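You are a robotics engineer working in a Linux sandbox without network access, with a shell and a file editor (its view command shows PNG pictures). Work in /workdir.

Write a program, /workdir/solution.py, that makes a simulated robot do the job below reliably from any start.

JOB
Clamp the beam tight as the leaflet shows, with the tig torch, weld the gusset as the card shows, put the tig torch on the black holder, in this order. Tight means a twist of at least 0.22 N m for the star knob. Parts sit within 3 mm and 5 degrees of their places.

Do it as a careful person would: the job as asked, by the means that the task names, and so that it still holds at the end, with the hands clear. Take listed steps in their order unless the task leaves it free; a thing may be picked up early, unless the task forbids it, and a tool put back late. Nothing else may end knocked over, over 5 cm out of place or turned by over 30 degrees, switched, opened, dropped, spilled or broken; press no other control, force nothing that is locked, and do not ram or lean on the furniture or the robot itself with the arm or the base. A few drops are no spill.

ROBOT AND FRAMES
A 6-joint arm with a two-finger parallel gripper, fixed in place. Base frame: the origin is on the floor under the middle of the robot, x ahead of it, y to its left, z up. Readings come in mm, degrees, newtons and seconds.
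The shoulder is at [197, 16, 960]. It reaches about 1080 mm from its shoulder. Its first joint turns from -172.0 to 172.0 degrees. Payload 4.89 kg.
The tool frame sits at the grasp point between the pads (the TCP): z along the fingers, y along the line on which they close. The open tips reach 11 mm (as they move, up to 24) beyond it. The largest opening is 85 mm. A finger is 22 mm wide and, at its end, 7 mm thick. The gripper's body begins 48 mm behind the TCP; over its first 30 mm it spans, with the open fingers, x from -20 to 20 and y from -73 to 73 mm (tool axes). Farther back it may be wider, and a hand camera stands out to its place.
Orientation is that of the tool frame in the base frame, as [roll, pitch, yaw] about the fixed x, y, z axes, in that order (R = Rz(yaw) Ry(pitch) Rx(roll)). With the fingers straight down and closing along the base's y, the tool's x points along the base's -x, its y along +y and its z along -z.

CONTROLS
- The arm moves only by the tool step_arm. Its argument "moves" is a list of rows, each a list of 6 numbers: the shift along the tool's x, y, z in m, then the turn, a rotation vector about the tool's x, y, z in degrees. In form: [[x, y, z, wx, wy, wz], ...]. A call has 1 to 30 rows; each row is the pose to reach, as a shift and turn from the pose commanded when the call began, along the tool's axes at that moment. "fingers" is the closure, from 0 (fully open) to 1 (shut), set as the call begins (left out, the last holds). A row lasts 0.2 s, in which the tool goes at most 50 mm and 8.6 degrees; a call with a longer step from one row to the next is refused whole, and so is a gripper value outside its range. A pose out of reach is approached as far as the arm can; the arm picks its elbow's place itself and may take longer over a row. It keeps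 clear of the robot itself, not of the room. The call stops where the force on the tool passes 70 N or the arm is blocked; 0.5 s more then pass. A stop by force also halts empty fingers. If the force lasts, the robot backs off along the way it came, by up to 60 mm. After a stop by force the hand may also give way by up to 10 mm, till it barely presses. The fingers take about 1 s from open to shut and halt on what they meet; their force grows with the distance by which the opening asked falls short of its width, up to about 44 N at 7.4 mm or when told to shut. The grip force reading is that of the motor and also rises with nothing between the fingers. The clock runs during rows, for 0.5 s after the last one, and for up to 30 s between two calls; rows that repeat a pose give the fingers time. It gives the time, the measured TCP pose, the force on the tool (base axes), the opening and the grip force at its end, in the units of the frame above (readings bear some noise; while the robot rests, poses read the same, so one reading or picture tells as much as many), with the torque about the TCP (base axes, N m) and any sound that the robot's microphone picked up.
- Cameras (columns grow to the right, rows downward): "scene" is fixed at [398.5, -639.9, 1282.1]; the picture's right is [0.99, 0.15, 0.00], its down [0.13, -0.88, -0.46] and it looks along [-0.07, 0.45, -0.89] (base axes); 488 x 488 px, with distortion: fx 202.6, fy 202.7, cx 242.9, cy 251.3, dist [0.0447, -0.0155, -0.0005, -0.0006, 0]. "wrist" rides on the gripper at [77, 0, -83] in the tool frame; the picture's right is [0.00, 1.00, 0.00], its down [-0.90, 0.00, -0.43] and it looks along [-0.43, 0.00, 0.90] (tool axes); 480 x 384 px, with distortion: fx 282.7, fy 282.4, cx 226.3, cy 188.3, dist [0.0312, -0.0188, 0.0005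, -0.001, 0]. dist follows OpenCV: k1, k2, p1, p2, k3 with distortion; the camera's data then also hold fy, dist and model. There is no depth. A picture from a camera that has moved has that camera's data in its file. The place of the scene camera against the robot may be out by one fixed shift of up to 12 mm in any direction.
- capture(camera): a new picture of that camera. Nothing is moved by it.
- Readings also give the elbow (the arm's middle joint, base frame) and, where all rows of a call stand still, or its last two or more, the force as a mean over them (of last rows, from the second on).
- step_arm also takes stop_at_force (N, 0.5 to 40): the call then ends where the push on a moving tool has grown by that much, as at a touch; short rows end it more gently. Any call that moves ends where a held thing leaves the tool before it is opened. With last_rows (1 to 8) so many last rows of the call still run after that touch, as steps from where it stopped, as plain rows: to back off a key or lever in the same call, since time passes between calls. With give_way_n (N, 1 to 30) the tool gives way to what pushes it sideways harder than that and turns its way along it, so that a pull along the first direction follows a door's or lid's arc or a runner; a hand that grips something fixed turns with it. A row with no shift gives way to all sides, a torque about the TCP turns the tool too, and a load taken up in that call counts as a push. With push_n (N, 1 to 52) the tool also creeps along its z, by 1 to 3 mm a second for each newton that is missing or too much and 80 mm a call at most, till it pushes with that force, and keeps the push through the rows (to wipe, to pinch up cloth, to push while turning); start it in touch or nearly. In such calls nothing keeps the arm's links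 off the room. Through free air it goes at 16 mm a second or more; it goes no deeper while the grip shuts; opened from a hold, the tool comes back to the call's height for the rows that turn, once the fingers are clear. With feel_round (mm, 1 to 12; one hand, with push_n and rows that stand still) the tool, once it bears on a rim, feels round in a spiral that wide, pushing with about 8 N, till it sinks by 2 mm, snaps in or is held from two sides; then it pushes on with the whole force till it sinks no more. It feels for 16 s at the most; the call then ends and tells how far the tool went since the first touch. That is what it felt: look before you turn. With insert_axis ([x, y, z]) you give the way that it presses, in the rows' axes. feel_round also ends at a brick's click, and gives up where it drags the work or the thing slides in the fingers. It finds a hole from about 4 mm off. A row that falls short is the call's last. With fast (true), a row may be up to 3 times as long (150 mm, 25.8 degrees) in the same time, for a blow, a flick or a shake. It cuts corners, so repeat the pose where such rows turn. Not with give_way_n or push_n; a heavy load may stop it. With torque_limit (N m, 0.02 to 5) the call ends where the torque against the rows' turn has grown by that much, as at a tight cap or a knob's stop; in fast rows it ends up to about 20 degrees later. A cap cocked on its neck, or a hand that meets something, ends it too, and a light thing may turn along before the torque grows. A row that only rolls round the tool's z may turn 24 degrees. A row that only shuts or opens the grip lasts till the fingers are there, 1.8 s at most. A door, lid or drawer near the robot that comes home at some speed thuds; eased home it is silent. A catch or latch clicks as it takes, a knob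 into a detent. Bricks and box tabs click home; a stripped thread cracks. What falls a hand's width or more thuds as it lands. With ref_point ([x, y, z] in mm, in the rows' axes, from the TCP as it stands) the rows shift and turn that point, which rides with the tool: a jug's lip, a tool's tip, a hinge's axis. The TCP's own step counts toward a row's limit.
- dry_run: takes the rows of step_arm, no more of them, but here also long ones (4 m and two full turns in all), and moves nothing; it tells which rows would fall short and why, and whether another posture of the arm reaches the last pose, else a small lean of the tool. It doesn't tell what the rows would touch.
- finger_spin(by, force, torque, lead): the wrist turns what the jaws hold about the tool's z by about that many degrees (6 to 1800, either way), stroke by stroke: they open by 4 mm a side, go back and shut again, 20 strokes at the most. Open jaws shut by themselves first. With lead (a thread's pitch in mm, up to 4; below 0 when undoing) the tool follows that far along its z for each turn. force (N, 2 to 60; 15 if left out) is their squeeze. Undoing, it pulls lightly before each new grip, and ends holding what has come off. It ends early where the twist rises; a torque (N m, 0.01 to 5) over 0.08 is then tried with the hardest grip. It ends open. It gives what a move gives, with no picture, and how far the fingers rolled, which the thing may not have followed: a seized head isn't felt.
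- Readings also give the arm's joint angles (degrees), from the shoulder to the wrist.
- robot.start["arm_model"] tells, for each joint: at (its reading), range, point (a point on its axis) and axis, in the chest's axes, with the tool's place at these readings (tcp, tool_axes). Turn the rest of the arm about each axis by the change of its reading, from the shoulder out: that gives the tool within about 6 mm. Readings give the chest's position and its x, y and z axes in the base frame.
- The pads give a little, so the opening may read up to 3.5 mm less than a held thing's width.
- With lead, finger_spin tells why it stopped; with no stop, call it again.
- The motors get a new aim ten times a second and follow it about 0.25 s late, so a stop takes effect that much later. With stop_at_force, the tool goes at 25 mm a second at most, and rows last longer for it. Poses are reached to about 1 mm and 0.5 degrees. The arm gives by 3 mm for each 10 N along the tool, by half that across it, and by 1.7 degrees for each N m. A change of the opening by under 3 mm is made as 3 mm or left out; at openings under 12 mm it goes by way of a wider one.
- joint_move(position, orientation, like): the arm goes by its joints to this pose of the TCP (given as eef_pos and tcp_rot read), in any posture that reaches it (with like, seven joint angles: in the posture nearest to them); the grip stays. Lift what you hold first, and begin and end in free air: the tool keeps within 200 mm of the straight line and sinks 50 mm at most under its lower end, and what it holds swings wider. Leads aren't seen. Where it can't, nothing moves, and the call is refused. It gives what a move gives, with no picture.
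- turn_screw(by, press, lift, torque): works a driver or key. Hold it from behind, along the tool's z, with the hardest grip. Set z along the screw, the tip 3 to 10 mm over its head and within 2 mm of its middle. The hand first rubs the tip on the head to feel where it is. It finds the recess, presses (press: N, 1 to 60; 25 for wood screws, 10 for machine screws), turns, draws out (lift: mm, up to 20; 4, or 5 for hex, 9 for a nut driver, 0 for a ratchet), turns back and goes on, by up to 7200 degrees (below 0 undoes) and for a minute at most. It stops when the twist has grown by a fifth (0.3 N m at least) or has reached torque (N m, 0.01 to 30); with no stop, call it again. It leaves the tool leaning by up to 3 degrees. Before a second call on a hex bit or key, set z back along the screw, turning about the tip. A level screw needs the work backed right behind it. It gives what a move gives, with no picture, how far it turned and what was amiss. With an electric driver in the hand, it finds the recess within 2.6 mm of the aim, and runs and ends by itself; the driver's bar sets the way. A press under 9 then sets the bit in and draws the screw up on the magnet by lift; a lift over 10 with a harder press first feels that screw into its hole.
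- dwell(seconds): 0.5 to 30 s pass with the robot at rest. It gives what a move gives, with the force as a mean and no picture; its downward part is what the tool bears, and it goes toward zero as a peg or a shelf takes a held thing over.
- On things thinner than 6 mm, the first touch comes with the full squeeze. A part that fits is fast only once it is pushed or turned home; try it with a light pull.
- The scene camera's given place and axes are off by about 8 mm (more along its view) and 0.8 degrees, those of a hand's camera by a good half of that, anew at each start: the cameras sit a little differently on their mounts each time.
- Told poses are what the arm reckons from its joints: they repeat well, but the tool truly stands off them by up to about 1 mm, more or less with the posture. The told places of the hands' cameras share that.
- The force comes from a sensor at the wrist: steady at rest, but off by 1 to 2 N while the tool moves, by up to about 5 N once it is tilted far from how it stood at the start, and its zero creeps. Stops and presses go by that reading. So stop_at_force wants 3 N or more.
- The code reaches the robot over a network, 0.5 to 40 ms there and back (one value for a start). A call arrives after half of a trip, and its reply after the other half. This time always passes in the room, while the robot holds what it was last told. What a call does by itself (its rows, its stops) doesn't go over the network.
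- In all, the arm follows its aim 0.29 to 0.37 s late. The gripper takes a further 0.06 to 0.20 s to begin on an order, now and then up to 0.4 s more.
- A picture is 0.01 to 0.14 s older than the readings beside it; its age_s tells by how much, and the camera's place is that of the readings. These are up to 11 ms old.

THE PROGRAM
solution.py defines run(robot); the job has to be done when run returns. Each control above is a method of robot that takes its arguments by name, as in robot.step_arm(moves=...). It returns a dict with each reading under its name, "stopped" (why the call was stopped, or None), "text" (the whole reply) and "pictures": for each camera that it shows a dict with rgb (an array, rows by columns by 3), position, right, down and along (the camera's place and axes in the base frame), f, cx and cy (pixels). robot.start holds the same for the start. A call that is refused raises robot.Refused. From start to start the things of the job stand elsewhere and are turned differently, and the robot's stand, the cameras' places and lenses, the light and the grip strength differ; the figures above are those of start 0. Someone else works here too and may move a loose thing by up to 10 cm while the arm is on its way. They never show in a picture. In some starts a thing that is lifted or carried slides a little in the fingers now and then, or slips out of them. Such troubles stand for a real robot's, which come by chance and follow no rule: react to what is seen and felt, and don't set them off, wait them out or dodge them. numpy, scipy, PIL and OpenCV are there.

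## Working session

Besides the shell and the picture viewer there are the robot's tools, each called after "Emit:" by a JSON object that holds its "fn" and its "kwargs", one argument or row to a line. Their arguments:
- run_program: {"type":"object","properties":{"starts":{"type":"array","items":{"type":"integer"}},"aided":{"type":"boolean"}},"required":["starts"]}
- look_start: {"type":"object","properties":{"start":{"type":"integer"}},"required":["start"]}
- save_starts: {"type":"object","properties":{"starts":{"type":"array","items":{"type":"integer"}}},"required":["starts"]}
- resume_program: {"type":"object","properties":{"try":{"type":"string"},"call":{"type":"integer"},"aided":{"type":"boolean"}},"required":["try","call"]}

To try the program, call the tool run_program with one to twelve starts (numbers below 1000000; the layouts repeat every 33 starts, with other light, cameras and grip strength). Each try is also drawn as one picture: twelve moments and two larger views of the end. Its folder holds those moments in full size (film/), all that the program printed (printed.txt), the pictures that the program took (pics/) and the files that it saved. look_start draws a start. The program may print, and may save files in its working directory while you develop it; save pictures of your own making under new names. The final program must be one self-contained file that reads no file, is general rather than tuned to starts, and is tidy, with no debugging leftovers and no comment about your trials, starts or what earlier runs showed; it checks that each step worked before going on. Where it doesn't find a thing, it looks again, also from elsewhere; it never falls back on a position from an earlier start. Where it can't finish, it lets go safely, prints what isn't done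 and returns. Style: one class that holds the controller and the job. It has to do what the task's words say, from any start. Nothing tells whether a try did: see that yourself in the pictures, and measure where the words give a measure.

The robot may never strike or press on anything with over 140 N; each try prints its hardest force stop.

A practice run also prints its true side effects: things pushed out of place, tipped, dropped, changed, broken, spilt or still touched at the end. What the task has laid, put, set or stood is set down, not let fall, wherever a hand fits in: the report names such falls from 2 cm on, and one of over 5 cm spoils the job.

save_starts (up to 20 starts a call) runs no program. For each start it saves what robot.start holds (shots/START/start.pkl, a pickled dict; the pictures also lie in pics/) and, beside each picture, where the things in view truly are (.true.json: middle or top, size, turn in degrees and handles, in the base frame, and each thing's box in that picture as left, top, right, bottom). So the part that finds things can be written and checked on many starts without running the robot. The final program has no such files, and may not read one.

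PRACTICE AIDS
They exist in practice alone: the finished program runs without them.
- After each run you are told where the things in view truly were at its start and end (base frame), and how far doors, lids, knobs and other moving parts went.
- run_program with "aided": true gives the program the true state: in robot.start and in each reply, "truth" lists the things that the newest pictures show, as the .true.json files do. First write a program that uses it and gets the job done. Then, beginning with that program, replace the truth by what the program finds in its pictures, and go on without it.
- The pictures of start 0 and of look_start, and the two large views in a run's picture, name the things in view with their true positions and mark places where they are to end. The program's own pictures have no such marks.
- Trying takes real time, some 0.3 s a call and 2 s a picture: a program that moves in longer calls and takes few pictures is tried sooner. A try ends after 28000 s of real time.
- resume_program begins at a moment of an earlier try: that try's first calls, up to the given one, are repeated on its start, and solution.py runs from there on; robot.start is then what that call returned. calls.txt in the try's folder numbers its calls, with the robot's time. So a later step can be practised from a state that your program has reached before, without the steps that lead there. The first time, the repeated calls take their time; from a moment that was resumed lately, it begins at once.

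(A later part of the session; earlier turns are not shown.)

```bash
cd /workdir && sed -n 1,330p src/d_job.py
```

```text
# -------------------------------------------------------------------------------------- the job

CAMERA = np.array([77.0, 0.0, -83.0])
SIGHT = unit([-0.25, 0.0, 0.97])
HOVER = 42.0
SEARCH_AREA = (-262, 215, -500, 590)
PATCHES = np.array(list(product((-138, 92), range(-380, 471, 212))))
PROBES = [(0, 0)] + [radius * way for radius, count in ((1.6, 4), (3.2, 8)) for way in circle(1, count)]
TIGHT, PITCH = 0.36, 1.25
SEAM_X, SEAM_Z, SEAM_ENDS = -16.0, 25.0, (-45.5, 46.5)
SEAM_MARKS = np.arange(-42.0, 43.0, 2.0)
ARC_GAP, WELD_STEP = 3.2, 1.25


def area_round(point, radius):
    """The part of the bench within a square round a point."""
    sides = np.add.outer(point[:2], (-radius, radius)).ravel()
    return np.clip(sides, np.repeat(SEARCH_AREA[::2], 2), np.repeat(SEARCH_AREA[1::2], 2))


def torch_at(y, height, inset=0.0):
    """The torch's pose with its tip over a point of the seam, or inset from it toward the gusset."""
    return shift(*(SEAM_X + inset, y, SEAM_Z + height) - TORCH_HEAD[:3, 3])


INSPECTION = torch_at(52, 45, -35)


class WeldJob:
    """Holds the arm's state and what is known of the bench, and does the job."""

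    def __init__(self, robot):
        self.robot, self.reply = robot, robot.start
        self.frame = np.eye(4)
        self.aim = self.tool()
        self.opening = FULL_OPENING
        self.mounts, self.correction, self.margin, self.grey = [], np.eye(4), 20, np.ones(3)
        self.fixed, self.loose, self.seated, self.load = [], [], [], None
        self.setbacks, self.surveys_left = [], 3

    # ---- moving

    def tool(self):
        pose = shift(*self.reply["eef_pos"])
        pose[:3, :3] = Rotation.from_euler("xyz", self.reply["tcp_rot"], degrees=True).as_matrix()
        return inv(self.frame) @ pose

    def joints(self, pose):
        return joints_for(self.frame @ pose)

    def send(self, poses, **options):
        """Goes through the poses, one a row, and tells whether it got to the last."""
        for first in range(0, len(poses), 30):
            batch = poses[first:first + 30]
            rows = [(twist(inv(self.aim) @ p) * [0.001, 0.001, 0.001, 1, 1, 1]).tolist() for p in batch]
            self.reply = self.robot.step_arm(moves=rows, **options)
            if self.reply["stopped"] or "out of reach" in self.reply["text"]:
                self.aim = self.tool()
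                return False
            self.aim = mean_pose([batch[-1], self.tool()])
        return True

    def glide(self, goal, step=20.0):
        """Moves straight to a pose, by about step mm a row."""
        return self.send(line(self.aim, goal, step))

    def rise(self, height, step=15.0):
        return self.glide(shift(z=height) @ self.aim if self.load else withdrawn(self.aim, height), step)

    def feel(self, goal, step, force):
        """Moves straight to a pose till the tool meets something, and tells whether it got there."""
        start = self.aim
        if self.send(line(start, goal, step), stop_at_force=force):
            return True
        if "row's line" in self.reply["text"]:
            way = twist(inv(start) @ goal)
            share = twist(inv(start) @ self.tool())[:3] @ way[:3] / (way[:3] @ way[:3])
            self.aim = start @ untwist(share * way)
        return False

    def fingers(self, opening):
        """Opens the fingers that far; 0 shuts them on what is between them."""
        aim = self.aim
        if self.send([aim], fingers=float(np.clip(1 - opening / FULL_OPENING, 0, 1))):
            self.aim = aim
        self.opening = opening or self.reply["width"]

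    def things(self, but=None):
        return [t for t in self.loose + self.seated if t is not but]

    def obstacles(self, but=None):
        return self.fixed + [t.body for t in self.things(but)]

    def room(self, tool, opening, shapes):
        """How much room hand and arm have in a pose; below 0 where it is blocked or out of reach."""
        q = self.joints(tool)
        if q is None:
            return -99.0
        if not shapes:
            return 30.0
        balls, bottom = apply(inv(self.frame), posture(q)[1]), apply(tool, hand_points(round(opening)))[:, 2].min()
        if q[0] < LEAST_PAN or bottom < BENCH + 1.4 or balls[:, 2].min() < BENCH + 70:
            return -5.0
        return min(hand_clearance(tool, opening, shapes), clearance(balls, shapes, ARM_RADIUS))

    def headroom(self, tool, opening, shapes):
        """How much room hand and arm have on the way down to a pose."""
        return min(*(self.room(withdrawn(tool, z), opening, shapes) for z in (20, HOVER)),
                   *(hand_clearance(shift(z=z) @ withdrawn(tool, HOVER), opening, shapes) for z in (28, 58)))

    def carried_points(self):
        return apply(self.load.hold, self.load.kind.shape.samples[::3, :3]) if self.load else np.zeros((0, 3))

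    def raised(self, pose, level):
        """The pose lifted till hand and load are above a level, and drawn in or righted as far as reach needs."""
        bottom = apply(pose, np.vstack([hand_points(round(self.opening)), self.carried_points()]))[:, 2].min()
        pose = shift(z=max(level - bottom, 0)) @ pose
        inward, righting = turn(z=self.radial(pose[:3, 3]))[:3, 0] * -10, twist(aligning(pose[:3, 2], -UP))
        poses = (shift(*inward * k) @ about(pose[:3, 3], untwist(righting * share)) @ pose for share in (0, 0.3, 1) for k in range(12))
        return next((p for p in poses if self.joints(p) is not None), None)

    def swing(self, start, goal):
        """The poses on the way from one pose to another as the joints turn evenly."""
        first, last = self.joints(start), self.joints(goal)
        pace = 28 if self.load else 44
        count = int(max(np.abs(last - first).max() / 8, apart(start, goal)[0] / pace)) + 1
        while True:
            poses = [inv(self.frame) @ posture(q)[0] for q in np.linspace(first, last, count + 1)]
            if all((apart(a, b) < (pace, 8)).all() for a, b in zip(poses, poses[1:])):
                return poses
            count += 1 + count // 8

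    def route(self, goal, least=0):
        """The lowest way to a pose that keeps clear of everything: up, across and down. None if there is none."""
        shapes, carried = self.obstacles(), self.carried_points()

        def free(poses, margin):
            return all(self.room(p, self.opening, shapes) > margin and clearance(apply(p, carried), shapes) > margin for p in poses)

        for level in (30, 45, 60, 80, 110, 140, 190, 260, 330):
            start, end = self.raised(self.aim, level), self.raised(goal, level)
            if level < least or start is None or end is None:
                continue
            across, down = self.swing(start, end), line(end, goal, 20)
            if free(across + [mean_pose(pair) for pair in zip(across, across[1:])], 10) and free(down, 0):
                return line(self.aim, start, 20) + across[1:] + down + [goal]
        return None

    def travel(self, goal, opening=None):
        """Goes to a pose, and tells whether it got there with what it holds.

        The fingers narrow before the way and widen after it. After a stop the arm tries a higher way, gently.
        """
        if opening is not None and opening < self.opening:
            self.fingers(opening)
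        for least, options in ((0, {}), (140, {"stop_at_force": 15})):
            poses = self.route(goal, least)
            if poses is None:
                break
            arrived = self.send(poses, **options)
            if self.dropped():
                return False
            if arrived:
                if opening is not None and opening > self.opening:
                    self.fingers(opening)
                return True
            self.rise(25)
        return False

    # ---- looking

    def look(self):
        picture = self.robot.capture(camera="wrist")["pictures"]["wrist"]
        told = shift(*picture["position"])
        told[:3, :3] = Rotation.from_matrix(np.array([picture[k] for k in ("right", "down", "along")]).T).as_matrix()
        told = inv(self.frame) @ told
        self.mounts.append(inv(self.tool()) @ told)
        image = straightened(picture)
        view = Record(image=image, edges=image, f=picture["f"], centre=np.array([picture["cx"], picture["cy"]]),
                      pose=told @ self.correction, tool=told @ inv(mean_pose(self.mounts[:40])), opening=self.reply["width"])
        view.free = free_mask(view, self.margin)
        return view

    def radial(self, point):
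        """The heading that points from the shoulder to a point."""
        out = np.asarray(point) - apply(inv(self.frame), SHOULDER)
        return np.degrees(np.arctan2(out[1], out[0]))

    def viewpoint(self, point, distance, heading=None, lean=10):
        """A free pose from which the camera sees a point, as near to the heading and lean as can be."""
        heading = self.radial(point) if heading is None else heading
        options = [(abs(tip) + abs(off) / 2 + more / 3, distance + more, heading + off, lean + tip)
                   for tip in range(-70, 31, 10) for off in (0, -30, 30, -60, 60, -90, 90, -135, 135, 180)
                   for more in (0, 50, 110, 200)]
        shapes = self.obstacles()
        for _, away, toward, slant in sorted(options):
            pose = hand(*point, toward, slant) @ shift(*(-away * SIGHT - CAMERA))
            if -52 < slant < 45 and self.joints(shift(z=30) @ pose) is not None and self.room(pose, FULL_OPENING, shapes) > 20:
                return pose
        return None

    def look_at(self, *targets):
        """Takes a picture of each target (point, distance, heading, lean) that can be seen."""
        poses = [self.viewpoint(*target) for target in targets]
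        return [self.look() for pose in poses if pose is not None and self.travel(pose, FULL_OPENING)]

    def find_jig(self):
        bearing = self.radial(self.aim[:3, 3])
        for radius, heading in product((720, 560, 880), sorted((0, -25, 25, -50, 50), key=lambda h: abs(h - bearing))):
            point = apply(flat(SHOULDER[0], 0, 760, heading), (radius, 0, 0))
            for needed, distance in ((3, 420), (6, 380)):
                found = [jig_from_spots(ring_spots(view, point), view.pose[:3, 3])
                         for view in self.look_at((point, distance, heading))]
                jig, count = found[0] if found else (None, 0)
                if count >= 5:
                    yield jig
                if count < needed:
                    break
                point, heading = jig[:3, 3], yaw_of(jig)

    def move_frame(self, pose):
        self.frame, self.aim = self.frame @ pose, inv(pose) @ self.aim

    def calibrate(self):
        """Makes the jig the frame of all poses, and finds how the camera sits on its mount."""
        for jig in self.find_jig():
            self.move_frame(jig)
            self.fixed = FIXTURES + SURROUNDINGS + [placed(TORCH, TORCH_HOME)]
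            views = self.look_at(*(((x, y, 0), *rest) for x, y, *rest in (
                (-10, 140, 300, -90, 0), (-35, 145, 165, -90, 0), (-35, 145, 165, 0, 0), (-10, 140, 215, 0, 25),
                (-35, 145, 165, 90, 0), (-10, 0, 330, 90, -10), (-35, -145, 165, 90, 0), (-35, -145, 165, 0, 0),
                (-10, -140, 215, 0, -25), (-35, -145, 165, -90, 0))))
            found = calibrated(views)
            if found and found.error < 0.6:
                self.move_frame(found.jig)
                self.correction, self.margin = found.mount, 4
                self.fixed, self.loose = FIXTURES + SURROUNDINGS, [thing(TORCHES, TORCH_HOME)]
                for view in views:
                    view.pose, view.tool = inv(found.jig) @ view.pose @ found.mount, inv(found.jig) @ view.tool
                    view.free = free_mask(view, self.margin)
                return views
            self.move_frame(inv(jig))
            self.fixed = []
        raise RuntimeError("the jig wasn't found")

    def missing(self):
        """The kinds of the parts whose whereabouts aren't known, one entry for each part."""
        return [k for k in (*KIT, TORCHES) for _ in range(len(k.places) - sum(t.kind is k for t in self.things()))]

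    def scan(self, area, rows, columns, distance, slant=0):
        """Takes pictures all over an area of the bench."""
        xs, ys = (lo + (np.arange(n) + 0.5) / n * (hi - lo) for lo, hi, n in zip(area[::2], area[1::2], (rows, columns)))
        points = [(x, y, BENCH) for k, x in enumerate(xs) for y in ys[::-1 if k % 2 else 1]]
        return self.look_at(*((p, distance, self.radial(p) + slant, 10 - abs(slant) / 3) for p in points))

    def survey(self, views=(), upset=False):
        """Looks over the whole bench for the missing parts; again and from elsewhere if some stay missing."""
        views = list(views)
        for columns, distance, slant in ((7, 300, 0), (8, 230, 50)):
            views += self.scan(SEARCH_AREA, 3, columns, distance, slant)
            if not views:
                raise RuntimeError("the camera can't be brought over the bench")
            self.grey = bench_grey(views)
            found = find_parts(views, SEARCH_AREA, self.missing(), self.things(), self.grey)
            self.loose += [thing(part.kind, part.pose, upset) for part in found]
            if not self.missing():
                return

    def account_for(self, of_kind):
        """If a part of this kind has gone missing, looks over the whole bench and then closely, patch by patch."""
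        while of_kind in self.missing():
            if not self.surveys_left:
                raise RuntimeError(f"a {of_kind.name} isn't to be found")
            self.surveys_left -= 1
            patches = sorted(PATCHES, key=lambda point: np.linalg.norm(point - self.aim[:2, 3]))
            self.survey(upset=True)
            for point in patches:
                if of_kind in self.missing():
                    self.search_round(of_kind, point, [], anywhere=True)

    def close_views(self, part, count):
        """Takes count pictures of a part from near by: of both ends of a long one, and low into the ends of a rib."""
        middle = middle_of(part)
        if part.kind.long:
            across = self.radial(middle) + wrap(yaw_of(part.pose @ turn(z=90)) - 90 - self.radial(middle), 180)
            return self.look_at(*((apply(part.pose, (0, y, 12)), 185, across + side, lean)
                                  for y in (-140, 140) for side, lean in ((-35, -8), (35, 30))))
        sides = [(self.radial(middle) + side, lean) for side, lean in ((-70, -12), (70, -12), (0, -20), (0, 35))[:count]]
        if part.kind is RIBS and part.upset:
            along = yaw_of(part.pose @ turn(z=90))
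            sides = [(along, -40), (along + 90, -25), (along + 180, -40), (along - 90, -25)]
        return self.look_at(*((middle, 165, heading, lean) for heading, lean in sides))

    def search(self, of_kind, area, views, anywhere):
        """Finds one part that isn't accounted for in an area of these views."""
        found = find_parts(views, area, [of_kind], self.things(), self.grey, anywhere) if views else []
        self.loose += found
        return found[0] if found else None

    def search_round(self, of_kind, point, views, anywhere):
        """Takes more pictures round a point, and finds a part there."""
        more = self.scan(area_round(point, 125 + of_kind.reach / 2), 2, 2 + of_kind.long, 260)
        return self.search(of_kind, area_round(point, 125), views + more, anywhere)

    def forget(self, part):
        self.loose = [t for t in self.loose if t is not part]

    def locate(self, part):
        """Measures a loose part from near by, and if it is gone looks for it round about. Gives it as found, or None."""
        of_kind, middle, doubtful = part.kind, middle_of(part), part.upset or fallen(part.pose)
        views = self.close_views(part, 4 if doubtful else 2)
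        self.forget(part)
        if doubtful:
            found = self.search(of_kind, area_round(middle, 45 if part.upset else 15), views, part.upset)
        else:
            fit = refined(views, of_kind, part.pose, self.obstacles(), self.grey)
            found = thing(of_kind, fit.pose) if fit.sure and fit.support > 0.45 else None
            self.loose += [found] if found else []
        near_by = found is not None
        found = found or self.search_round(of_kind, middle, views, part.upset)
        if found:
            found.measured = part.measured + 1 if np.linalg.norm(middle_of(found) - middle) < 4 else int(near_by and not doubtful)
        return found

    # ---- planning

    def fit_cost(self, tool, width, gaps, part, shapes, least=1.2):
        """How tight it is for the hand to come down round a part, and the opening for it; None if it can't."""
```

```bash
cd /workdir && sed -n 330,821p src/d_job.py | head -250
```

```text
        """How tight it is for the hand to come down round a part, and the opening for it; None if it can't."""
        if any(self.joints(shift(z=z) @ tool) is None for z in (-4, 0, 50)):
            return None
        options = []
        for gap in gaps:
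            opening = min(max(width + 2 * gap, 14), FULL_OPENING)
            room = self.room(tool, opening, shapes)
            if room < least - 1.2 - gaps[0]:
                break
            if room > least and hand_clearance(tool, opening, [part]) > 1.2:
                room = min(room, self.headroom(tool, opening, shapes))
                if room > least:
                    options.append((0.6 * max(4.5 - room, 0) + 0.25 * (gaps[0] - gap), opening))
            if options and options[-1][0] < 0.01:
                break
        setbacks = sum((apart(tool, pose) < (20, 15)).all() for pose in self.setbacks)
        return min(((cost + 2 * setbacks, opening) for cost, opening in options), default=None)

    def taking(self, part, grip, shapes):
        """How tight it is to take a part with a grip, and the opening for it; None if it can't be done."""
        if not hasattr(grip, "taking"):
            gaps, least = ((7, 4.5, 2.5, 1.5), -4) if part.wedged else ((7, 4.5, 2.5), 1.2)
            grip.taking = self.fit_cost(grip.tool, grip.span, gaps, part.body, shapes, least)
            if grip.skew and grip.taking and overlap(thing(part.kind, grip.tool @ grip.hold), shapes) > 0:
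                grip.taking = None
        return grip.taking

    def plan(self, part, options, places, shapes, parking=False):
        """The best of the grips that takes a part to one of the places, or None. parking: it isn't to stay there."""
        best, known, most_tilt = None, {}, 65 if parking else 3 if part.kind is KNOBS else 60
        for grip in options:
            if best and grip.cost + 0.4 >= best.cost:
                break
            ends = [(place, place @ inv(grip.hold)) for place in places]
            ends = [(place, tool) for place, tool in ends if tool[2, 2] < 0 and tilt(tool) < most_tilt]
            if not ends or not self.taking(part, grip, shapes):
                continue
            start = self.joints(grip.tool)
            roll = 0 if start is None else start[5]
            for place, tool in ends:
                q = self.joints(tool)
                if q is None:
                    continue
                cost = grip.cost + grip.taking[0] + (tilt(tool) / 30) ** 2 + (abs(roll) + abs(q[5]) + abs(q[5] - roll)) / 900
                if best and cost >= best.cost:
                    continue
                key = tool.round(1).tobytes()
                if key not in known:
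                    known[key] = self.fit_cost(tool, grip.width, (4, 2.5), placed(part.kind.shape, place), shapes)
                if known[key] and (not best or cost + known[key][0] < best.cost):
                    best = Record(part=part, grip=grip, opening=grip.taking[1], place=place, release=known[key][1],
                                  cost=cost + known[key][0], parking=parking)
        return best

    def plan_seating(self, part, place, shapes, most_grips=None):
        return self.plan(part, islice(grips(part), most_grips), [place @ t for t in part.kind.turns], shapes)

    def free_spots(self, part, rest):
        """The poses in which a part could be laid on the open bench, the handiest first.

        A part that has yet to be righted needs more room round it.
        """
        shapes, shoulder, middle = self.obstacles(but=part), apply(inv(self.frame), SHOULDER), middle_of(part)
        spots = level_grid(-210, 160, -460, 560, BENCH, 30).reshape(-1, 3)
        far = np.linalg.norm((spots - shoulder)[:, :2], axis=1)
        effort = np.linalg.norm(spots - middle, axis=1) + 6 * np.maximum(np.abs(far - 660) - 170, 0)
        if fallen(rest):
            effort -= [6 * clearance(spot[None] + 8 * UP, shapes, 70) for spot in spots]
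        for spot in spots[np.argsort(effort)]:
            if clearance(spot[None] + 8 * UP, shapes, 20) < 25:
                continue
            for yaw in sorted(range(-180, 180, 30), key=abs):
                laid = thing(part.kind, flat(*spot, yaw) @ rest)
                if edge_room(laid) > (40 if fallen(part.pose) else 12) and overlap(laid, shapes) < -20:
                    yield laid.pose

    def parkings(self, part, rest, shapes):
        """The plans that lay a part on the open bench in one way, the handiest first."""
        def suits(grip):
            tool = rest @ inv(grip.hold)
            return (tool[2, 2] < -0.43 and apply(tool, hand_points(grip.width + 5))[:, 2].min() > 1.5
                    and self.taking(part, grip, shapes))

        skews = (0,) if part.kind is PINS and not fallen(part.pose) or part.kind.long else (0, -15, 15, -30, 30)
        options = list(islice(filter(suits, grips(part, skews, 2.5)), 20))
        spots = islice(self.free_spots(part, rest), 150 if options else 0)
        return filter(None, (self.plan(part, options, [place], shapes, parking=True) for place in spots))

    def plan_righting(self, part, shapes):
        """A plan that lays a fallen part down nearer to upright, or None."""
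        if part.kind.props and tilt(part.pose) > 45:
            props = [pose for pose in part.kind.props if overlap(thing(part.kind, pose), shapes[len(self.fixed):]) < -12]
            return self.plan(part, grips(part), props, shapes, parking=True)
        return next((plan for rest in landings(part)[:-1] for plan in self.parkings(part, rest, shapes)), None)

    def plan_parking(self, part, suits):
        """A plan that rights a part or else lays it elsewhere on the open bench, where that suits; or None."""
        shapes = self.obstacles(but=part)
        plans = (plan for plan in self.parkings(part, landings(part)[-1], shapes)
                 if apart(plan.place, part.pose)[0] > 40 and suits(thing(part.kind, plan.place), shapes))
        return self.plan_righting(part, shapes) or next(plans, None)

    def plan_drag(self, part, onward_from):
        """A plan that slides a part under the shut fingertips to where there is a good plan onward, or None."""
        if part.kind in (PINS, TORCHES) or np.abs(part.pose[2, :3]).max() < 0.985:
            return None
        shapes, best = self.obstacles(but=part), None
        top = np.r_[middle_of(part)[:2], np.vstack(part.body.corners)[:, 2].max()]
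        yaw = yaw_of(part.pose @ turn(z=90)) - 90
        tools = [hand(*top, yaw + heading, lean) @ shift(11 * np.sign(lean), 0, -tip_depth(0))
                 for lean in (0, 10, -10, 20, -20, 30, -30, 40, -40) for heading in range(0, 360, 30)]
        rooms = [min(self.room(t, 0, shapes), self.headroom(t, 0, shapes)) for t in tools]
        tools = sorted(((tilt(t) / 30) ** 2 + 0.6 * max(8 - room, 0), k, t) for k, (t, room) in enumerate(zip(tools, rooms)) if room > 3)
        ways = [turn(z=a)[:3, 1] for a in (yaw, yaw + 180, *range(0, 360 * (not part.kind.long), 30))]
        brink = min(12, edge_room(part) - 0.5)
        for distance in range(20, 341 if part.kind.long else 201, 20):
            moves = [(way, thing(part.kind, shift(*way * distance) @ part.pose)) for way in ways]
            moves = [(way, moved) for way, moved in moves if edge_room(moved) > brink and overlap(moved, shapes) < -2]
            ways, effort = [way for way, _ in moves], 2.5 + distance / 100
            if not tools or best and best.cost < effort + tools[0][0] + 0.5:
                break
            for way, moved in moves:
                onward = onward_from(moved, shapes)
                for tightness, _, tool in tools if onward else ():
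                    cost, end = effort + tightness + onward.cost, shift(*way * distance) @ tool
                    if best and cost >= best.cost:
                        break
                    if self.headroom(end, 0, shapes) > 3 and all(self.room(p, 0, shapes) > 3 for p in line(tool, end, 10)):
                        best = Record(part=part, grip=None, start=tool, end=end, place=moved.pose, cost=cost)
        return best

    def plan_toward(self, place, parts):
        """A plan that seats one of these parts or, where that is tight or can't be done, one that eases it."""
        parts = sorted(parts, key=lambda t: (fallen(t.pose), not t.measured, apart(t.pose, place)[0]))
        of_kind = parts[0].kind

        def leads_on(laid, shapes):
            return self.plan_seating(laid, place, shapes) or self.plan_righting(laid, shapes)

        def leads_on_easily(laid, shapes):
            return leads_on(laid, shapes) if fallen(laid.pose) else self.plan_seating(laid, place, shapes, 30)

        def gap(other):
            return clearance(apply(other.pose, other.kind.inner), [part.body for part in parts], 40) + 40

        plans = []
        for plan in filter(None, (self.plan_seating(part, place, self.obstacles(but=part)) for part in parts)):
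            plans.append(plan)
            if plan.cost < 1.5 or plan.part.measured:
                break
        if not plans:
            plans += islice(filter(None, (self.plan_parking(part, leads_on) for part in parts)), 1)
        if not plans or min(p.cost for p in plans) > 4.5 and not of_kind.long:
            plans += islice(filter(None, (self.plan_drag(part, leads_on_easily) for part in parts)), 1)
        if not plans:
            neighbours = sorted((t for t in self.loose if t.kind not in (of_kind, TORCHES) and gap(t) < 55), key=gap)
            plans += islice(filter(None, (self.plan_parking(t, lambda laid, _: gap(laid) > 65) for t in neighbours)), 1)
        return min(plans, key=lambda p: p.cost, default=None)

    def next_move(self, of_kind, place):
        """The next plan toward filling a place. Whatever lies loose on the jig is dealt with first."""
        for stray in filter(on_jig, self.loose):
            plan = self.plan_toward(place, [stray]) if stray.kind is of_kind else self.plan_parking(stray, lambda *_: True)
            if plan:
                return plan
        return self.plan_toward(place, [t for t in self.loose if t.kind is of_kind])

    # ---- handling

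    def dropped(self):
        """Tells whether the load has left the fingers, and if so finds it again."""
        if not self.load or abs(self.reply["width"] - self.load.width) < 5 and "left the tool" not in self.reply["text"]:
            return False
        of_kind, pose, self.load = self.load.kind, self.tool() @ self.load.hold, None
        print(f"The {of_kind.name} slipped out of the fingers.")
        self.opening = self.reply["width"]
        self.rise(HOVER)
        falling = (thing(of_kind, shift(z=-3 * k) @ pose, upset=True) for k in range(300))
        self.loose.append(next(t for t in falling if lowest(of_kind.shape, t.pose) < BENCH + 2 or overlap(t, self.obstacles()) > 0))
        self.locate(self.loose[-1])
        return True

    def take(self, plan):
        """Takes a part up, after a last look at it. If that fails, it is located anew."""
        part, grip = plan.part, plan.grip
        if not self.travel(withdrawn(grip.tool, HOVER), plan.opening):
            self.setbacks.append(grip.tool)
            return False
        fit = self.sight(part, leeway(part.kind, part.pose))
        distance, angle = apart(fit.pose, part.pose)
        still_there = fit.sure and distance < 3.5 and angle * part.kind.reach < 250
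        if still_there or part.measured > 1:
            tool = fit.pose @ inv(part.pose) @ grip.tool if still_there and not (part.kind.long or fallen(part.pose)) else grip.tool
            self.glide(withdrawn(tool, HOVER - 12))
            self.feel(tool, 4, 7)
            if apart(self.tool(), tool)[0] < 3:
                self.fingers(0)
                if abs(self.reply["width"] - grip.width) < 3:
                    x, _, z = (inv(self.tool()) @ tool)[:3, 3]
                    self.load = Record(kind=part.kind, hold=shift(x, 0, z) @ grip.hold, width=self.reply["width"])
                    self.load.marks = None if part.kind.long else landmarks(self.look(), part.kind.shape, self.load.hold)
                    self.forget(part)
                    self.rise(32, 8)
                    return not self.dropped()
                self.fingers(plan.opening)
            self.setbacks.append(tool)
            self.rise(HOVER)
        self.locate(part)
        return False

    def drag(self, plan):
        """Presses on a part with the shut fingertips, slides it along the bench and locates it anew."""
        part = plan.part
        if self.travel(shift(z=HOVER) @ plan.start, 0):
            self.glide(shift(z=10) @ plan.start)
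            self.feel(shift(z=-4) @ plan.start, 2, 4)
            if abs((self.tool() - plan.start)[2, 3]) < 2.5:
                self.send(line(self.aim, shift(*(plan.end - plan.start)[:3, 3]) @ self.aim, 4), push_n=9, stop_at_force=20)
                self.forget(part)
                part = thing(part.kind, shift(*(self.tool() - plan.start)[:2, 3]) @ part.pose, part.upset)
                self.loose.append(part)
            self.rise(HOVER)
        self.locate(part)

    def stand_up(self, bar):
        """Pushes the foot of a bar that leans on the side of its rack, till it stands on edge."""
        starts = [hand(RACK_SIDE - 44, bar.pose[1, 3], BENCH + 2 + tip_depth(0), heading) for heading in (0, 180)]
        start = next((pose for pose in starts if self.room(pose, 0, self.obstacles(but=bar)) > 2), None)
        if start is not None and self.travel(shift(z=HOVER) @ start, 0):
            if self.feel(start, 4, 5):
                self.feel(shift(x=27) @ start, 2, 20)
                self.glide(shift(x=-8) @ self.aim, 4)
            self.rise(HOVER)

    def sight(self, part, spread):
        """Fits a part to one new picture."""
        view = self.look()
        view = dimmed(view) if part.kind is PINS and fallen(part.pose) else view
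        return examine([view], part.kind, part.pose, spread, self.obstacles(but=part), self.grey)

    def slid(self):
        """Looks whether the load has slid between the pads, and if so allows for it."""
        load = self.load
        slide = slide_in_hand(self.look(), load.marks) if load.marks else None
        if slide is not None:
            load.hold, load.marks.hold = slide @ load.hold, slide @ load.marks.hold
        return slide is not None

    def over(self, place, height):
        """The tool's pose that holds the load at a height above a place."""
```

```bash
cd /workdir && sed -n 580,821p src/d_job.py; cat src/z_main.py
```

```text
        return shift(z=height) @ place @ inv(self.load.hold)

    def height(self, place):
        return (self.tool() @ self.load.hold)[2, 3] - place[2, 3]

    def lower(self, place, enough):
        """Lowers the load till it bears, giving way to the sides; tells whether it got near enough to its place."""
        goal = self.over(place, -4)
        for _ in range(5):
            before = self.height(place)
            self.feel(goal, 1.5, 6)
            if self.height(place) < enough or self.height(place) > before - 0.6:
                break
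            goal = shift(z=-4 - self.height(place)) @ self.tool()
        return self.height(place) < enough

    def release(self, place, opening, upset):
        """Lets go of the load and draws the hand up. Gives the part as it should lie."""
        part, self.load = thing(self.load.kind, place, upset), None
        self.fingers(max(opening, self.reply["width"]))
        self.rise(HOVER, 8)
        return part

    def put(self, plan):
        """Brings the load to its place and sets it down. Gives the part, or None if it is lost or still held."""
        of_kind, place = self.load.kind, plan.place
        entry = 4 if plan.parking and of_kind is not TORCHES else of_kind.entry
        if not self.travel(self.over(place, entry + 12)):
            return None
        enough = 12 if plan.parking or of_kind is KNOBS else min(entry / 2, 4)
        for x, y in PROBES:
            if self.slid() and self.room(self.over(place, 2), self.opening, self.obstacles()) < 0:
                break
            self.feel(self.over(shift(x, y) @ place, entry + 3), 4, 10)
            down = self.lower(shift(x, y) @ place, enough)
            if self.dropped():
                return None
            if down or of_kind is PINS and self.height(place) < 8 or plan.parking and of_kind is not TORCHES:
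                plan.parking = plan.parking or of_kind is KNOBS and not self.tighten(place)
                return self.release(place, plan.release, plan.parking and plan.part.upset)
            blocked = self.height(place) > entry + 4
            self.rise(entry + 12 if blocked else entry + 3 - self.height(place), 8)
            if blocked:
                break
        self.setbacks.append(self.over(place, 0))
        return None

    def put_aside(self):
        """Lays the load on the open bench, or failing that on what is below it. The torch goes on its holder."""
        if not self.load or self.dropped():
            return
        self.slid()
        part = thing(self.load.kind, self.tool() @ self.load.hold, upset=self.load.kind is not TORCHES)
        grip = Record(tool=self.tool(), hold=self.load.hold, width=self.load.width, cost=0, taking=(0, self.opening))
        spots = chain([TORCH_HOME] * (part.kind is TORCHES), *(islice(self.free_spots(part, rest), 200) for rest in landings(part)[::-1]))
        plans = (self.plan(part, [grip], [shift(z=lift) @ spot], self.obstacles(), parking=True) for spot in spots for lift in (0, 5, 10))
        for plan in islice(filter(None, plans), 12):
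            laid = self.put(plan)
            if not self.load:
                self.loose += [laid] if laid else []
                return
        self.feel(shift(z=-300) @ self.aim, 5, 6)
        self.loose.append(self.release(self.tool() @ self.load.hold, self.load.width + 8, upset=True))

    def tighten(self, place):
        """Runs the held knob down its stud till the twist says that it is tight, and tells whether it did."""
        self.send([self.aim] * 3, push_n=15, feel_round=4)
        upright = self.over(place, self.height(place))
        for _ in range(4):
            self.reply = self.robot.finger_spin(by=1080, force=25, torque=TIGHT, lead=PITCH)
            self.aim = self.tool()
            if "rose to the torque" in (self.reply["stopped"] or ""):
                return True
            drop = self.reply.get("fingers rolled", 0) / 360 * PITCH
            upright = shift(z=-drop) @ about(place[:3, 3], turn(z=yaw_of(self.aim) - yaw_of(upright))) @ upright
            self.glide(upright)
        return False

    def sits(self, part):
        """Looks whether a part that was just let go sits in its place."""
        if part.kind is KNOBS:
            view = self.look()
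            fit = max((examine([view], KNOBS, shift(z=z) @ part.pose @ turn(z=yaw), [0.4, 0.4, 2, 0, 0, 10], self.fixed, self.grey)
                       for z in (0, 3, 6) for yaw in (0, 20, 40)), key=lambda f: f.support)
            return fit.support > 0.35 and fit.pose[2, 3] < part.pose[2, 3] + 2
        fit = self.sight(part, leeway(part.kind, part.pose))
        if fit.support < 0.45 or (apart(fit.pose, part.pose) > (2.2, 3)).any():
            fit = refined(self.close_views(part, 4), part.kind, part.pose, self.obstacles(), self.grey)
        return fit.support > 0.42 and (apart(fit.pose, part.pose) < (2.6, 4)).all()

    def try_harder(self, of_kind):
        """Where no part of a kind can be taken: measures one anew, or else lets the fingers brush its neighbours."""
        part = min((t for t in self.loose if t.kind is of_kind), key=lambda t: (t.wedged, t.measured))
        if part.wedged:
            raise RuntimeError(f"no {of_kind.name} can be taken")
        if part.measured:
            part.wedged = True
        else:
            self.locate(part)

    def install(self, of_kind, place):
        """Brings one part of a kind to a place in the jig."""
        for _ in range(30):
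            self.account_for(of_kind)
            plan = self.next_move(of_kind, place)
            if plan is None:
                self.try_harder(of_kind)
                continue
            if not plan.part.measured and (plan.part.kind.long or plan.part.upset or fallen(plan.part.pose) or plan.cost > 1.5):
                self.locate(plan.part)
                continue
            if plan.grip is None:
                self.drag(plan)
                continue
            part = self.put(plan) if self.take(plan) else None
            self.put_aside()
            if part and not plan.parking and self.sits(part):
                self.seated.append(part)
                return
            if part:
                part.upset = part.upset or not plan.parking
                self.loose.append(part)
                if any(plan.place is pose for pose in BARS.props):
                    self.stand_up(part)
                self.locate(part)
        raise RuntimeError(f"the {of_kind.name} wouldn't go into its place")

    # ---- the job

    def clamp(self):
        """Builds the beam in the leaflet's order, the places farthest from the arm first."""
        shoulder = inv(self.frame) @ shift(*SHOULDER)
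        for of_kind in KIT:
            for place in sorted(of_kind.places, key=lambda p: -apart(p, shoulder)[0]):
                self.install(of_kind, place)

    def plan_welding(self, torch):
        """A grip on the torch with which the arm reaches the whole seam and the holder, camera toward the head if it can."""
        stations = [torch_at(SEAM_ENDS[0], 0), torch_at(SEAM_ENDS[1], 0), INSPECTION]
        for options in ([g for g in grips(torch) if g.hold[0, 1] > 0.9], grips(torch)):
            options = [g for g in options if all(self.joints(p @ inv(g.hold)) is not None for p in stations)]
            plan = self.plan(torch, options, [TORCH_HOME], self.obstacles(but=torch))
            if plan:
                return plan
        raise RuntimeError("the tig torch can't be taken")

    def seam_brightness(self):
        """How bright the seam is at each of its marks, against the steel beside it."""
        view = self.look()
        strips = [[(SEAM_X + x, y, SEAM_Z) for y in SEAM_MARKS] for x in (-1, 0, 1, -9, 7)]
        light = sample(view.image, project(view, strips)).mean(2)
        return light[:3].mean(0) / light[3:].mean(0)

    def touch(self, y, inset):
        """Lowers the tip onto the gusset's edge by small steps. Gives the height at which it bears, or None."""
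        forces = []
        for height in (16, 13, 10, 8, 6, *range(4, -7, -1)):
            self.send([self.over(torch_at(y, height, inset), 0)] * 4)
            forces.append(self.reply.get("mean force", self.reply["wrist_force"])[2])
            if forces[-1] > np.median(forces) + 1.1:
                return self.height(torch_at(y, 0))
        return None

    def run_bead(self, first, last, attempt):
        """Touches the seam, lifts the tip, leads it from first to last and lifts it away.

        Tells whether it did. A torch that seems to have slid in the fingers is at first not used.
        """
        y, inset, wary = min(first + 2.5 + attempt, last - 4), 2 + attempt / 4, attempt < 2
        if not self.travel(self.over(torch_at(y, 16, inset), 0)) or self.slid() and wary:
            return False
        level = self.touch(y, inset)
        rows = []
        if level is not None and not (wary and abs(level) > 3):
            lifted, start, end = (self.over(torch_at(at, level + ARC_GAP), 0) for at in (y - 1, first, last))
            rows = [lifted] + line(lifted, start, WELD_STEP) + line(start, end, WELD_STEP) + [end]
        away = rows[-1] if rows else self.aim
        self.send(rows + [shift(z=15) @ away, shift(z=30) @ away])
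        return not self.dropped() and bool(rows)

    def take_torch(self):
        for _ in range(8):
            self.account_for(TORCHES)
            torch = next(t for t in self.loose if t.kind is TORCHES)
            if not torch.measured:
                self.locate(torch)
            elif (apart(torch.pose, TORCH_HOME) > (5, 8)).any():
                self.install(TORCHES, TORCH_HOME)
                self.loose.append(self.seated.pop())
            else:
                plan = self.plan_welding(torch)
                if self.take(plan):
                    return plan
        raise RuntimeError("the tig torch couldn't be taken")

    def weld(self):
        """Welds the seam, and goes again over any stretch that a picture shows to be bare."""
        plan, before, attempt = None, None, 0
        for _ in range(14):
            plan = plan if self.load else self.take_torch()
            if not self.travel(self.over(INSPECTION, 0)):
                continue
            brightness = self.seam_brightness()
            before = brightness if before is None else before
            bare = SEAM_MARKS[brightness < before + 0.15]
            if not len(bare):
                return plan
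            if attempt == 6:
                break
            if not self.run_bead(max(bare[0] - 6, SEAM_ENDS[0]), min(bare[-1] + 6, SEAM_ENDS[1]), attempt):
                self.put_aside()
            attempt += 1
        raise RuntimeError("the seam couldn't be welded")

    def put_torch_back(self, plan):
        torch = self.put(plan)
        if torch and self.sits(torch):
            self.seated.append(torch)
        else:
            self.loose += [torch] if torch else []
            self.put_aside()
            self.install(TORCHES, TORCH_HOME)

    def let_go(self):
        """Lays down what is held, and lifts the hand clear."""
        self.put_aside()
        self.fingers(FULL_OPENING)
        self.rise(90)

    def run(self):
        steps = ["clamping the beam", "welding the gusset", "putting the tig torch on its holder"]
        try:
            self.survey(self.calibrate())
            self.clamp()
            steps.pop(0)
            plan = self.weld()
            steps.pop(0)
            self.put_torch_back(plan)
            print("The beam is clamped, the gusset is welded and the tig torch is on its holder.")
        except (RuntimeError, self.robot.Refused) as trouble:
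            print(f"Stopped because {trouble}. Not done: {', '.join(steps)}.")
        self.let_go()


def run(robot):
    WeldJob(robot).run()
```

```bash
cd /workdir && cat src/c_see.py
```

```text
# --------------------------------------------------------------------------------------- seeing
# A view holds an undistorted picture, the camera's pose and a mask of what the hand leaves free.


def straightened(picture):
    """The picture without lens distortion, scaled so that its light parts are about 1."""
    f, cx, cy = picture["f"], picture["cx"], picture["cy"]
    lens = np.array([[f, 0, cx], [0, picture.get("fy", f), cy], [0, 0, 1]])
    ideal = np.array([[f, 0, cx], [0, f, cy], [0, 0, 1]])
    rgb = np.asarray(picture["rgb"], np.float32)
    maps = cv2.initUndistortRectifyMap(lens, np.asarray(picture.get("dist", np.zeros(5)), float), None, ideal,
                                       rgb.shape[1::-1], cv2.CV_32FC1)
    image = cv2.remap(rgb, *maps, cv2.INTER_CUBIC, borderMode=cv2.BORDER_REPLICATE)
    return cv2.GaussianBlur(image, (0, 0), 0.6) / np.float32(max(np.percentile(rgb[:220].mean(2), 80), 20))


def pixels(view, local):
    """Where points given in the camera's frame lie in the picture."""
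    return local[..., :2] / np.maximum(local[..., 2:], 1.0) * view.f + view.centre


def project(view, points):
    return pixels(view, apply(inv(view.pose), points))


def sample(image, uv, outside=0.0):
    """Reads an image at an array of pixel positions with two or more leading axes."""
    uv = np.asarray(uv, np.float32)
    if not uv.size:
        return np.zeros(uv.shape[:-1] + image.shape[2:], np.float32)
    values = cv2.remap(image, uv.reshape(len(uv), -1, 2), None, cv2.INTER_LINEAR,
                       borderMode=cv2.BORDER_CONSTANT, borderValue=(outside,) * 3)
    return values.reshape(uv.shape[:-1] + image.shape[2:])


def free_mask(view, margin):
    """1 where the picture shows the room, 0 where it shows the hand and along its border."""
    mask = np.zeros(view.image.shape[:2], np.uint8)
    for block in hand_blocks(view.opening)[:9]:
        corners = project(view, apply(view.tool, list(product(block[:2], block[2:4], block[4:]))))
        cv2.fillConvexPoly(mask, cv2.convexHull(np.clip(corners, -3000, 3000).round().astype(np.int32)), 1)
    mask[[0, -1]] = mask[:, [0, -1]] = 1
    return (cv2.distanceTransform(1 - mask, cv2.DIST_L2, 3) > margin).astype(np.float32)


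def level_grid(x0, x1, y0, y1, z, step):
    x, y = np.meshgrid(np.arange(x0, x1, step), np.arange(y0, y1, step), indexing="ij")
    return np.stack([x, y, np.full_like(x, z, dtype=float)], -1)


def peaks(score, floor, spacing, most):
    """The indices of the highest local maxima of a map."""
    tops = np.argwhere((score >= ndimage.maximum_filter(score, spacing)) & (score > floor))
    return [tuple(t) for t in tops[np.argsort(-score[tuple(tops.T)])][:most]]


def facing(shape, eye):
    """The edge samples that show from a point, and which of them are on the outline."""
    s = shape.samples
    first, second = (((eye - s[:, :3]) * s[:, k:k + 3]).sum(1) > 0 for k in (6, 9))
    keep = (first != second) | (first & second & (s[:, 12] == 0))
    keep[keep] = ~hidden(s[keep, :3], eye, shape.solids)
    return s[keep], (first != second)[keep]


def edge_matches(view, shape, relative, blockers, reach):
    """Pairs the shape's visible edge samples with the picture's edges up to reach pixels off."""
    s, outline = facing(shape, inv(relative)[:3, 3])
    local = apply(relative, s[:, :3])
    keep = (sample(view.free, pixels(view, local)[None])[0] > 0.99) & (local[:, 2] > 20)
    keep[keep] = ~hidden(apply(view.pose, local[keep]), view.pose[:3, 3], blockers, 0.0)
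    s, outline, local = s[keep], outline[keep], local[keep]
    if len(s) < 3:
        return None
    uv = pixels(view, local)
    along = pixels(view, local + s[:, 3:6] @ relative[:3, :3].T) - uv
    length = np.linalg.norm(along, axis=1) * local[:, 2] / view.f
    along = unit(along)
    normal = along[:, ::-1] * [1, -1]
    offsets = np.arange(-reach - 1, reach + 1.01, 0.5)
    line = uv[:, None] + offsets[:, None] * normal[:, None]
    profile = sum(sample(view.edges, line + k * along[:, None]) for k in (-1.2, 0, 1.2)) / 3
    slope = np.linalg.norm(profile[:, 2:] - profile[:, :-2], axis=2)
    before, middle, after = slope[:, :-2], slope[:, 1:-1], slope[:, 2:]
    merit = (middle >= before) * (middle > after) * middle ** 0.6 * np.exp(-(offsets[2:-2] / reach) ** 2)
    best = np.arange(len(s)), merit.argmax(1)
    bend = np.maximum(2 * middle[best] - before[best] - after[best], 1e-6)
    offset = offsets[2:-2][best[1]] + np.clip(0.25 * (after[best] - before[best]) / bend, -0.25, 0.25)
    contrast = (merit[best] > 0) * middle[best] ** 2 / (middle[best] ** 2 + 0.03 ** 2)
    return Record(view=view, samples=s, normal=normal, goal=(uv * normal).sum(1) + offset, offset=offset,
                  contrast=contrast, share=np.minimum(length, 1) * np.where(outline, 1.0, 0.4))


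def fit_edges(views, shape, locate, spread, blockers=(), reaches=(5, 4, 2.5, 1.5, 1.5)):
    """Finds the numbers x that lay the shape, at locate(view, x) in each camera, on the pictures' edges.

    spread is how far each number is expected to stray from 0. Also gives the share of the visible
    edges that the pictures bear out, and how many samples were visible.
    """
    spread = np.asarray(spread, float)
    x = np.zeros(len(spread))
    for reach in reaches:
        found = [edge_matches(v, shape, locate(v, x), blockers, reach) for v in views]
        found = [m for m in found if m]
        if not found:
            return x, 0.0, 0.0

        def misfit(numbers):
            return np.concatenate([(pixels(m.view, apply(locate(m.view, numbers), m.samples[:, :3])) * m.normal).sum(1) - m.goal
                                   for m in found])

        share = np.concatenate([m.share for m in found])
        trust = share * np.concatenate([m.contrast for m in found])
        start = misfit(x)
        slopes = np.stack([(misfit(x + d) - start) / 0.01 for d in np.diag(0.01 * spread)], 1)
        step = np.zeros(len(x))
        for _ in range(4):
            weight = trust / (1 + ((start + slopes @ step) / (0.35 * reach)) ** 2)
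            step = -np.linalg.solve(slopes.T * weight @ slopes + np.eye(len(x)), slopes.T * weight @ start + x / spread)
        x = x + step * spread
    return x, trust @ np.exp(-(start + slopes @ step) ** 2) / share.sum(), share.sum()


def fit_pose(views, shape, pose, axes, spread, blockers=(), reaches=(5, 4, 2.5, 1.5, 1.5)):
    """Refines a pose; spread gives the leeway of three shifts along the axes and three turns about them."""
    loose, rest = np.flatnonzero(spread), inv(axes) @ pose
    moved = lambda x: axes @ untwist(np.bincount(loose, x, 6)) @ rest
    x, support, seen = fit_edges(views, shape, lambda view, x: inv(view.pose) @ moved(x),
                                 np.asarray(spread, float)[loose], blockers, reaches)
    return Record(pose=moved(x), support=support, seen=seen)


def ring_spots(view, middle, reach=420):
    """Where yellow rings with a dark middle lie on the level plane through a point."""
    step = 1.5
    grid = level_grid(middle[0] - reach, middle[0] + reach, middle[1] - reach, middle[1] + reach, middle[2], step)
    uv = project(view, grid)
    level = sample(view.image, uv)
    yellow = level[..., :2].min(2) - 0.6 * level[..., 2]
    radius = np.hypot(*np.mgrid[-10:11, -10:11]) * step
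    pattern = np.where(radius < 5.5, -1.0, (radius > 8) & (radius < 11.5)).astype(np.float32)
    score = np.pad(cv2.matchTemplate(yellow, cv2.GaussianBlur(pattern, (0, 0), 1), cv2.TM_CCOEFF_NORMED), 10)
    score *= ndimage.minimum_filter(sample(view.free, uv), 13) > 0.5
    return np.array([grid[p] for p in peaks(score, 0.55, 11, 16)]).reshape(-1, 3)


def jig_from_spots(spots, eye):
    """The jig pose that puts most holes on the spots, and their number."""
    holes, marks = HOLES @ [1, 1j], spots[:, :2] @ [1, 1j]
    best = (0, 0, None)
    for (i, j), (a, b) in product(combinations(range(len(holes)), 2), permutations(marks, 2)):
        scale = (b - a) / (holes[j] - holes[i])
        if not 0.85 < abs(scale) < 1.15:
            continue
        misses = np.abs((a + scale * (holes - holes[i]))[:, None] - marks)
        hit = misses.min(1) < 3.5
        scale, origin = np.polyfit(holes[hit], marks[misses.argmin(1)[hit]], 1)
        if (hit.sum(), -misses.min(1)[hit].sum()) > best[:2]:
            middle = eye + (np.array([origin.real, origin.imag, spots[0, 2]]) - eye) / abs(scale)
            best = hit.sum(), -misses.min(1)[hit].sum(), flat(*middle, np.angle(scale, deg=True))
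    return best[2], best[0]


def ring_middle(view, point, reach):
    """The pixel at the middle of the yellow ring that lies near a point of the plate, or None."""
    step, half = 0.4, reach + 14
    grid = level_grid(point[0] - half, point[0] + half, point[1] - half, point[1] + half, point[2], step)
    uv = project(view, grid)
    level = sample(view.image, uv)
    off_ring = np.abs(np.hypot(*np.mgrid[-34:35, -34:35]) * step - 9.75).astype(np.float32)
    band = off_ring < 3.4
    score = cv2.matchTemplate(level[..., :2].mean(2) - level[..., 2], np.clip((1.65 - off_ring) / 0.7, -1, 1),
                              cv2.TM_CCOEFF_NORMED, mask=band.astype(np.float32))
    score = np.nan_to_num(score, posinf=0, neginf=0)
    i, j = np.unravel_index(score.argmax(), score.shape)
    if score[i, j] < 0.7 or min(i, j) == 0 or max(i, j) == len(score) - 1:
        return None
    if sample(view.free, uv[i:i + 69, j:j + 69])[band].min() < 0.5:
        return None
    fine = [step * (c - a) / (4 * b - 2 * a - 2 * c) for a, b, c in (score[i - 1:i + 2, j], score[i, j - 1:j + 2])]
    return project(view, grid[i + 34, j + 34] + [*fine, 0])


def calibrated(views):
    """The jig's pose and the camera's error on its mount that best explain the rings in the views."""
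    spread = np.array([8, 8, 8, 1.5, 4, 4, 5, 0.5, 0.5, 0.5])
    camera = lambda view, x: inv(flat(*x[:4])) @ view.pose @ untwist(x[4:])
    x = np.zeros(len(spread))
    for reach in (18, 4):
        seen = [(view, hole, ring_middle(Record(**{**vars(view), "pose": camera(view, x)}), hole, reach))
                for view in views for hole in np.c_[HOLES, np.zeros(len(HOLES))]]
        seen = [s for s in seen if s[2] is not None]
        if len(seen) < 10:
            return None
        misfit = lambda x: np.ravel([pixels(view, apply(inv(camera(view, x)), hole)) - uv for view, hole, uv in seen])
        x = least_squares(lambda x: np.r_[misfit(x) / 0.3, x / spread], x, loss="soft_l1").x
    return Record(jig=flat(*x[:4]), mount=untwist(x[4:]), error=np.median(np.abs(misfit(x))), count=len(seen))
```

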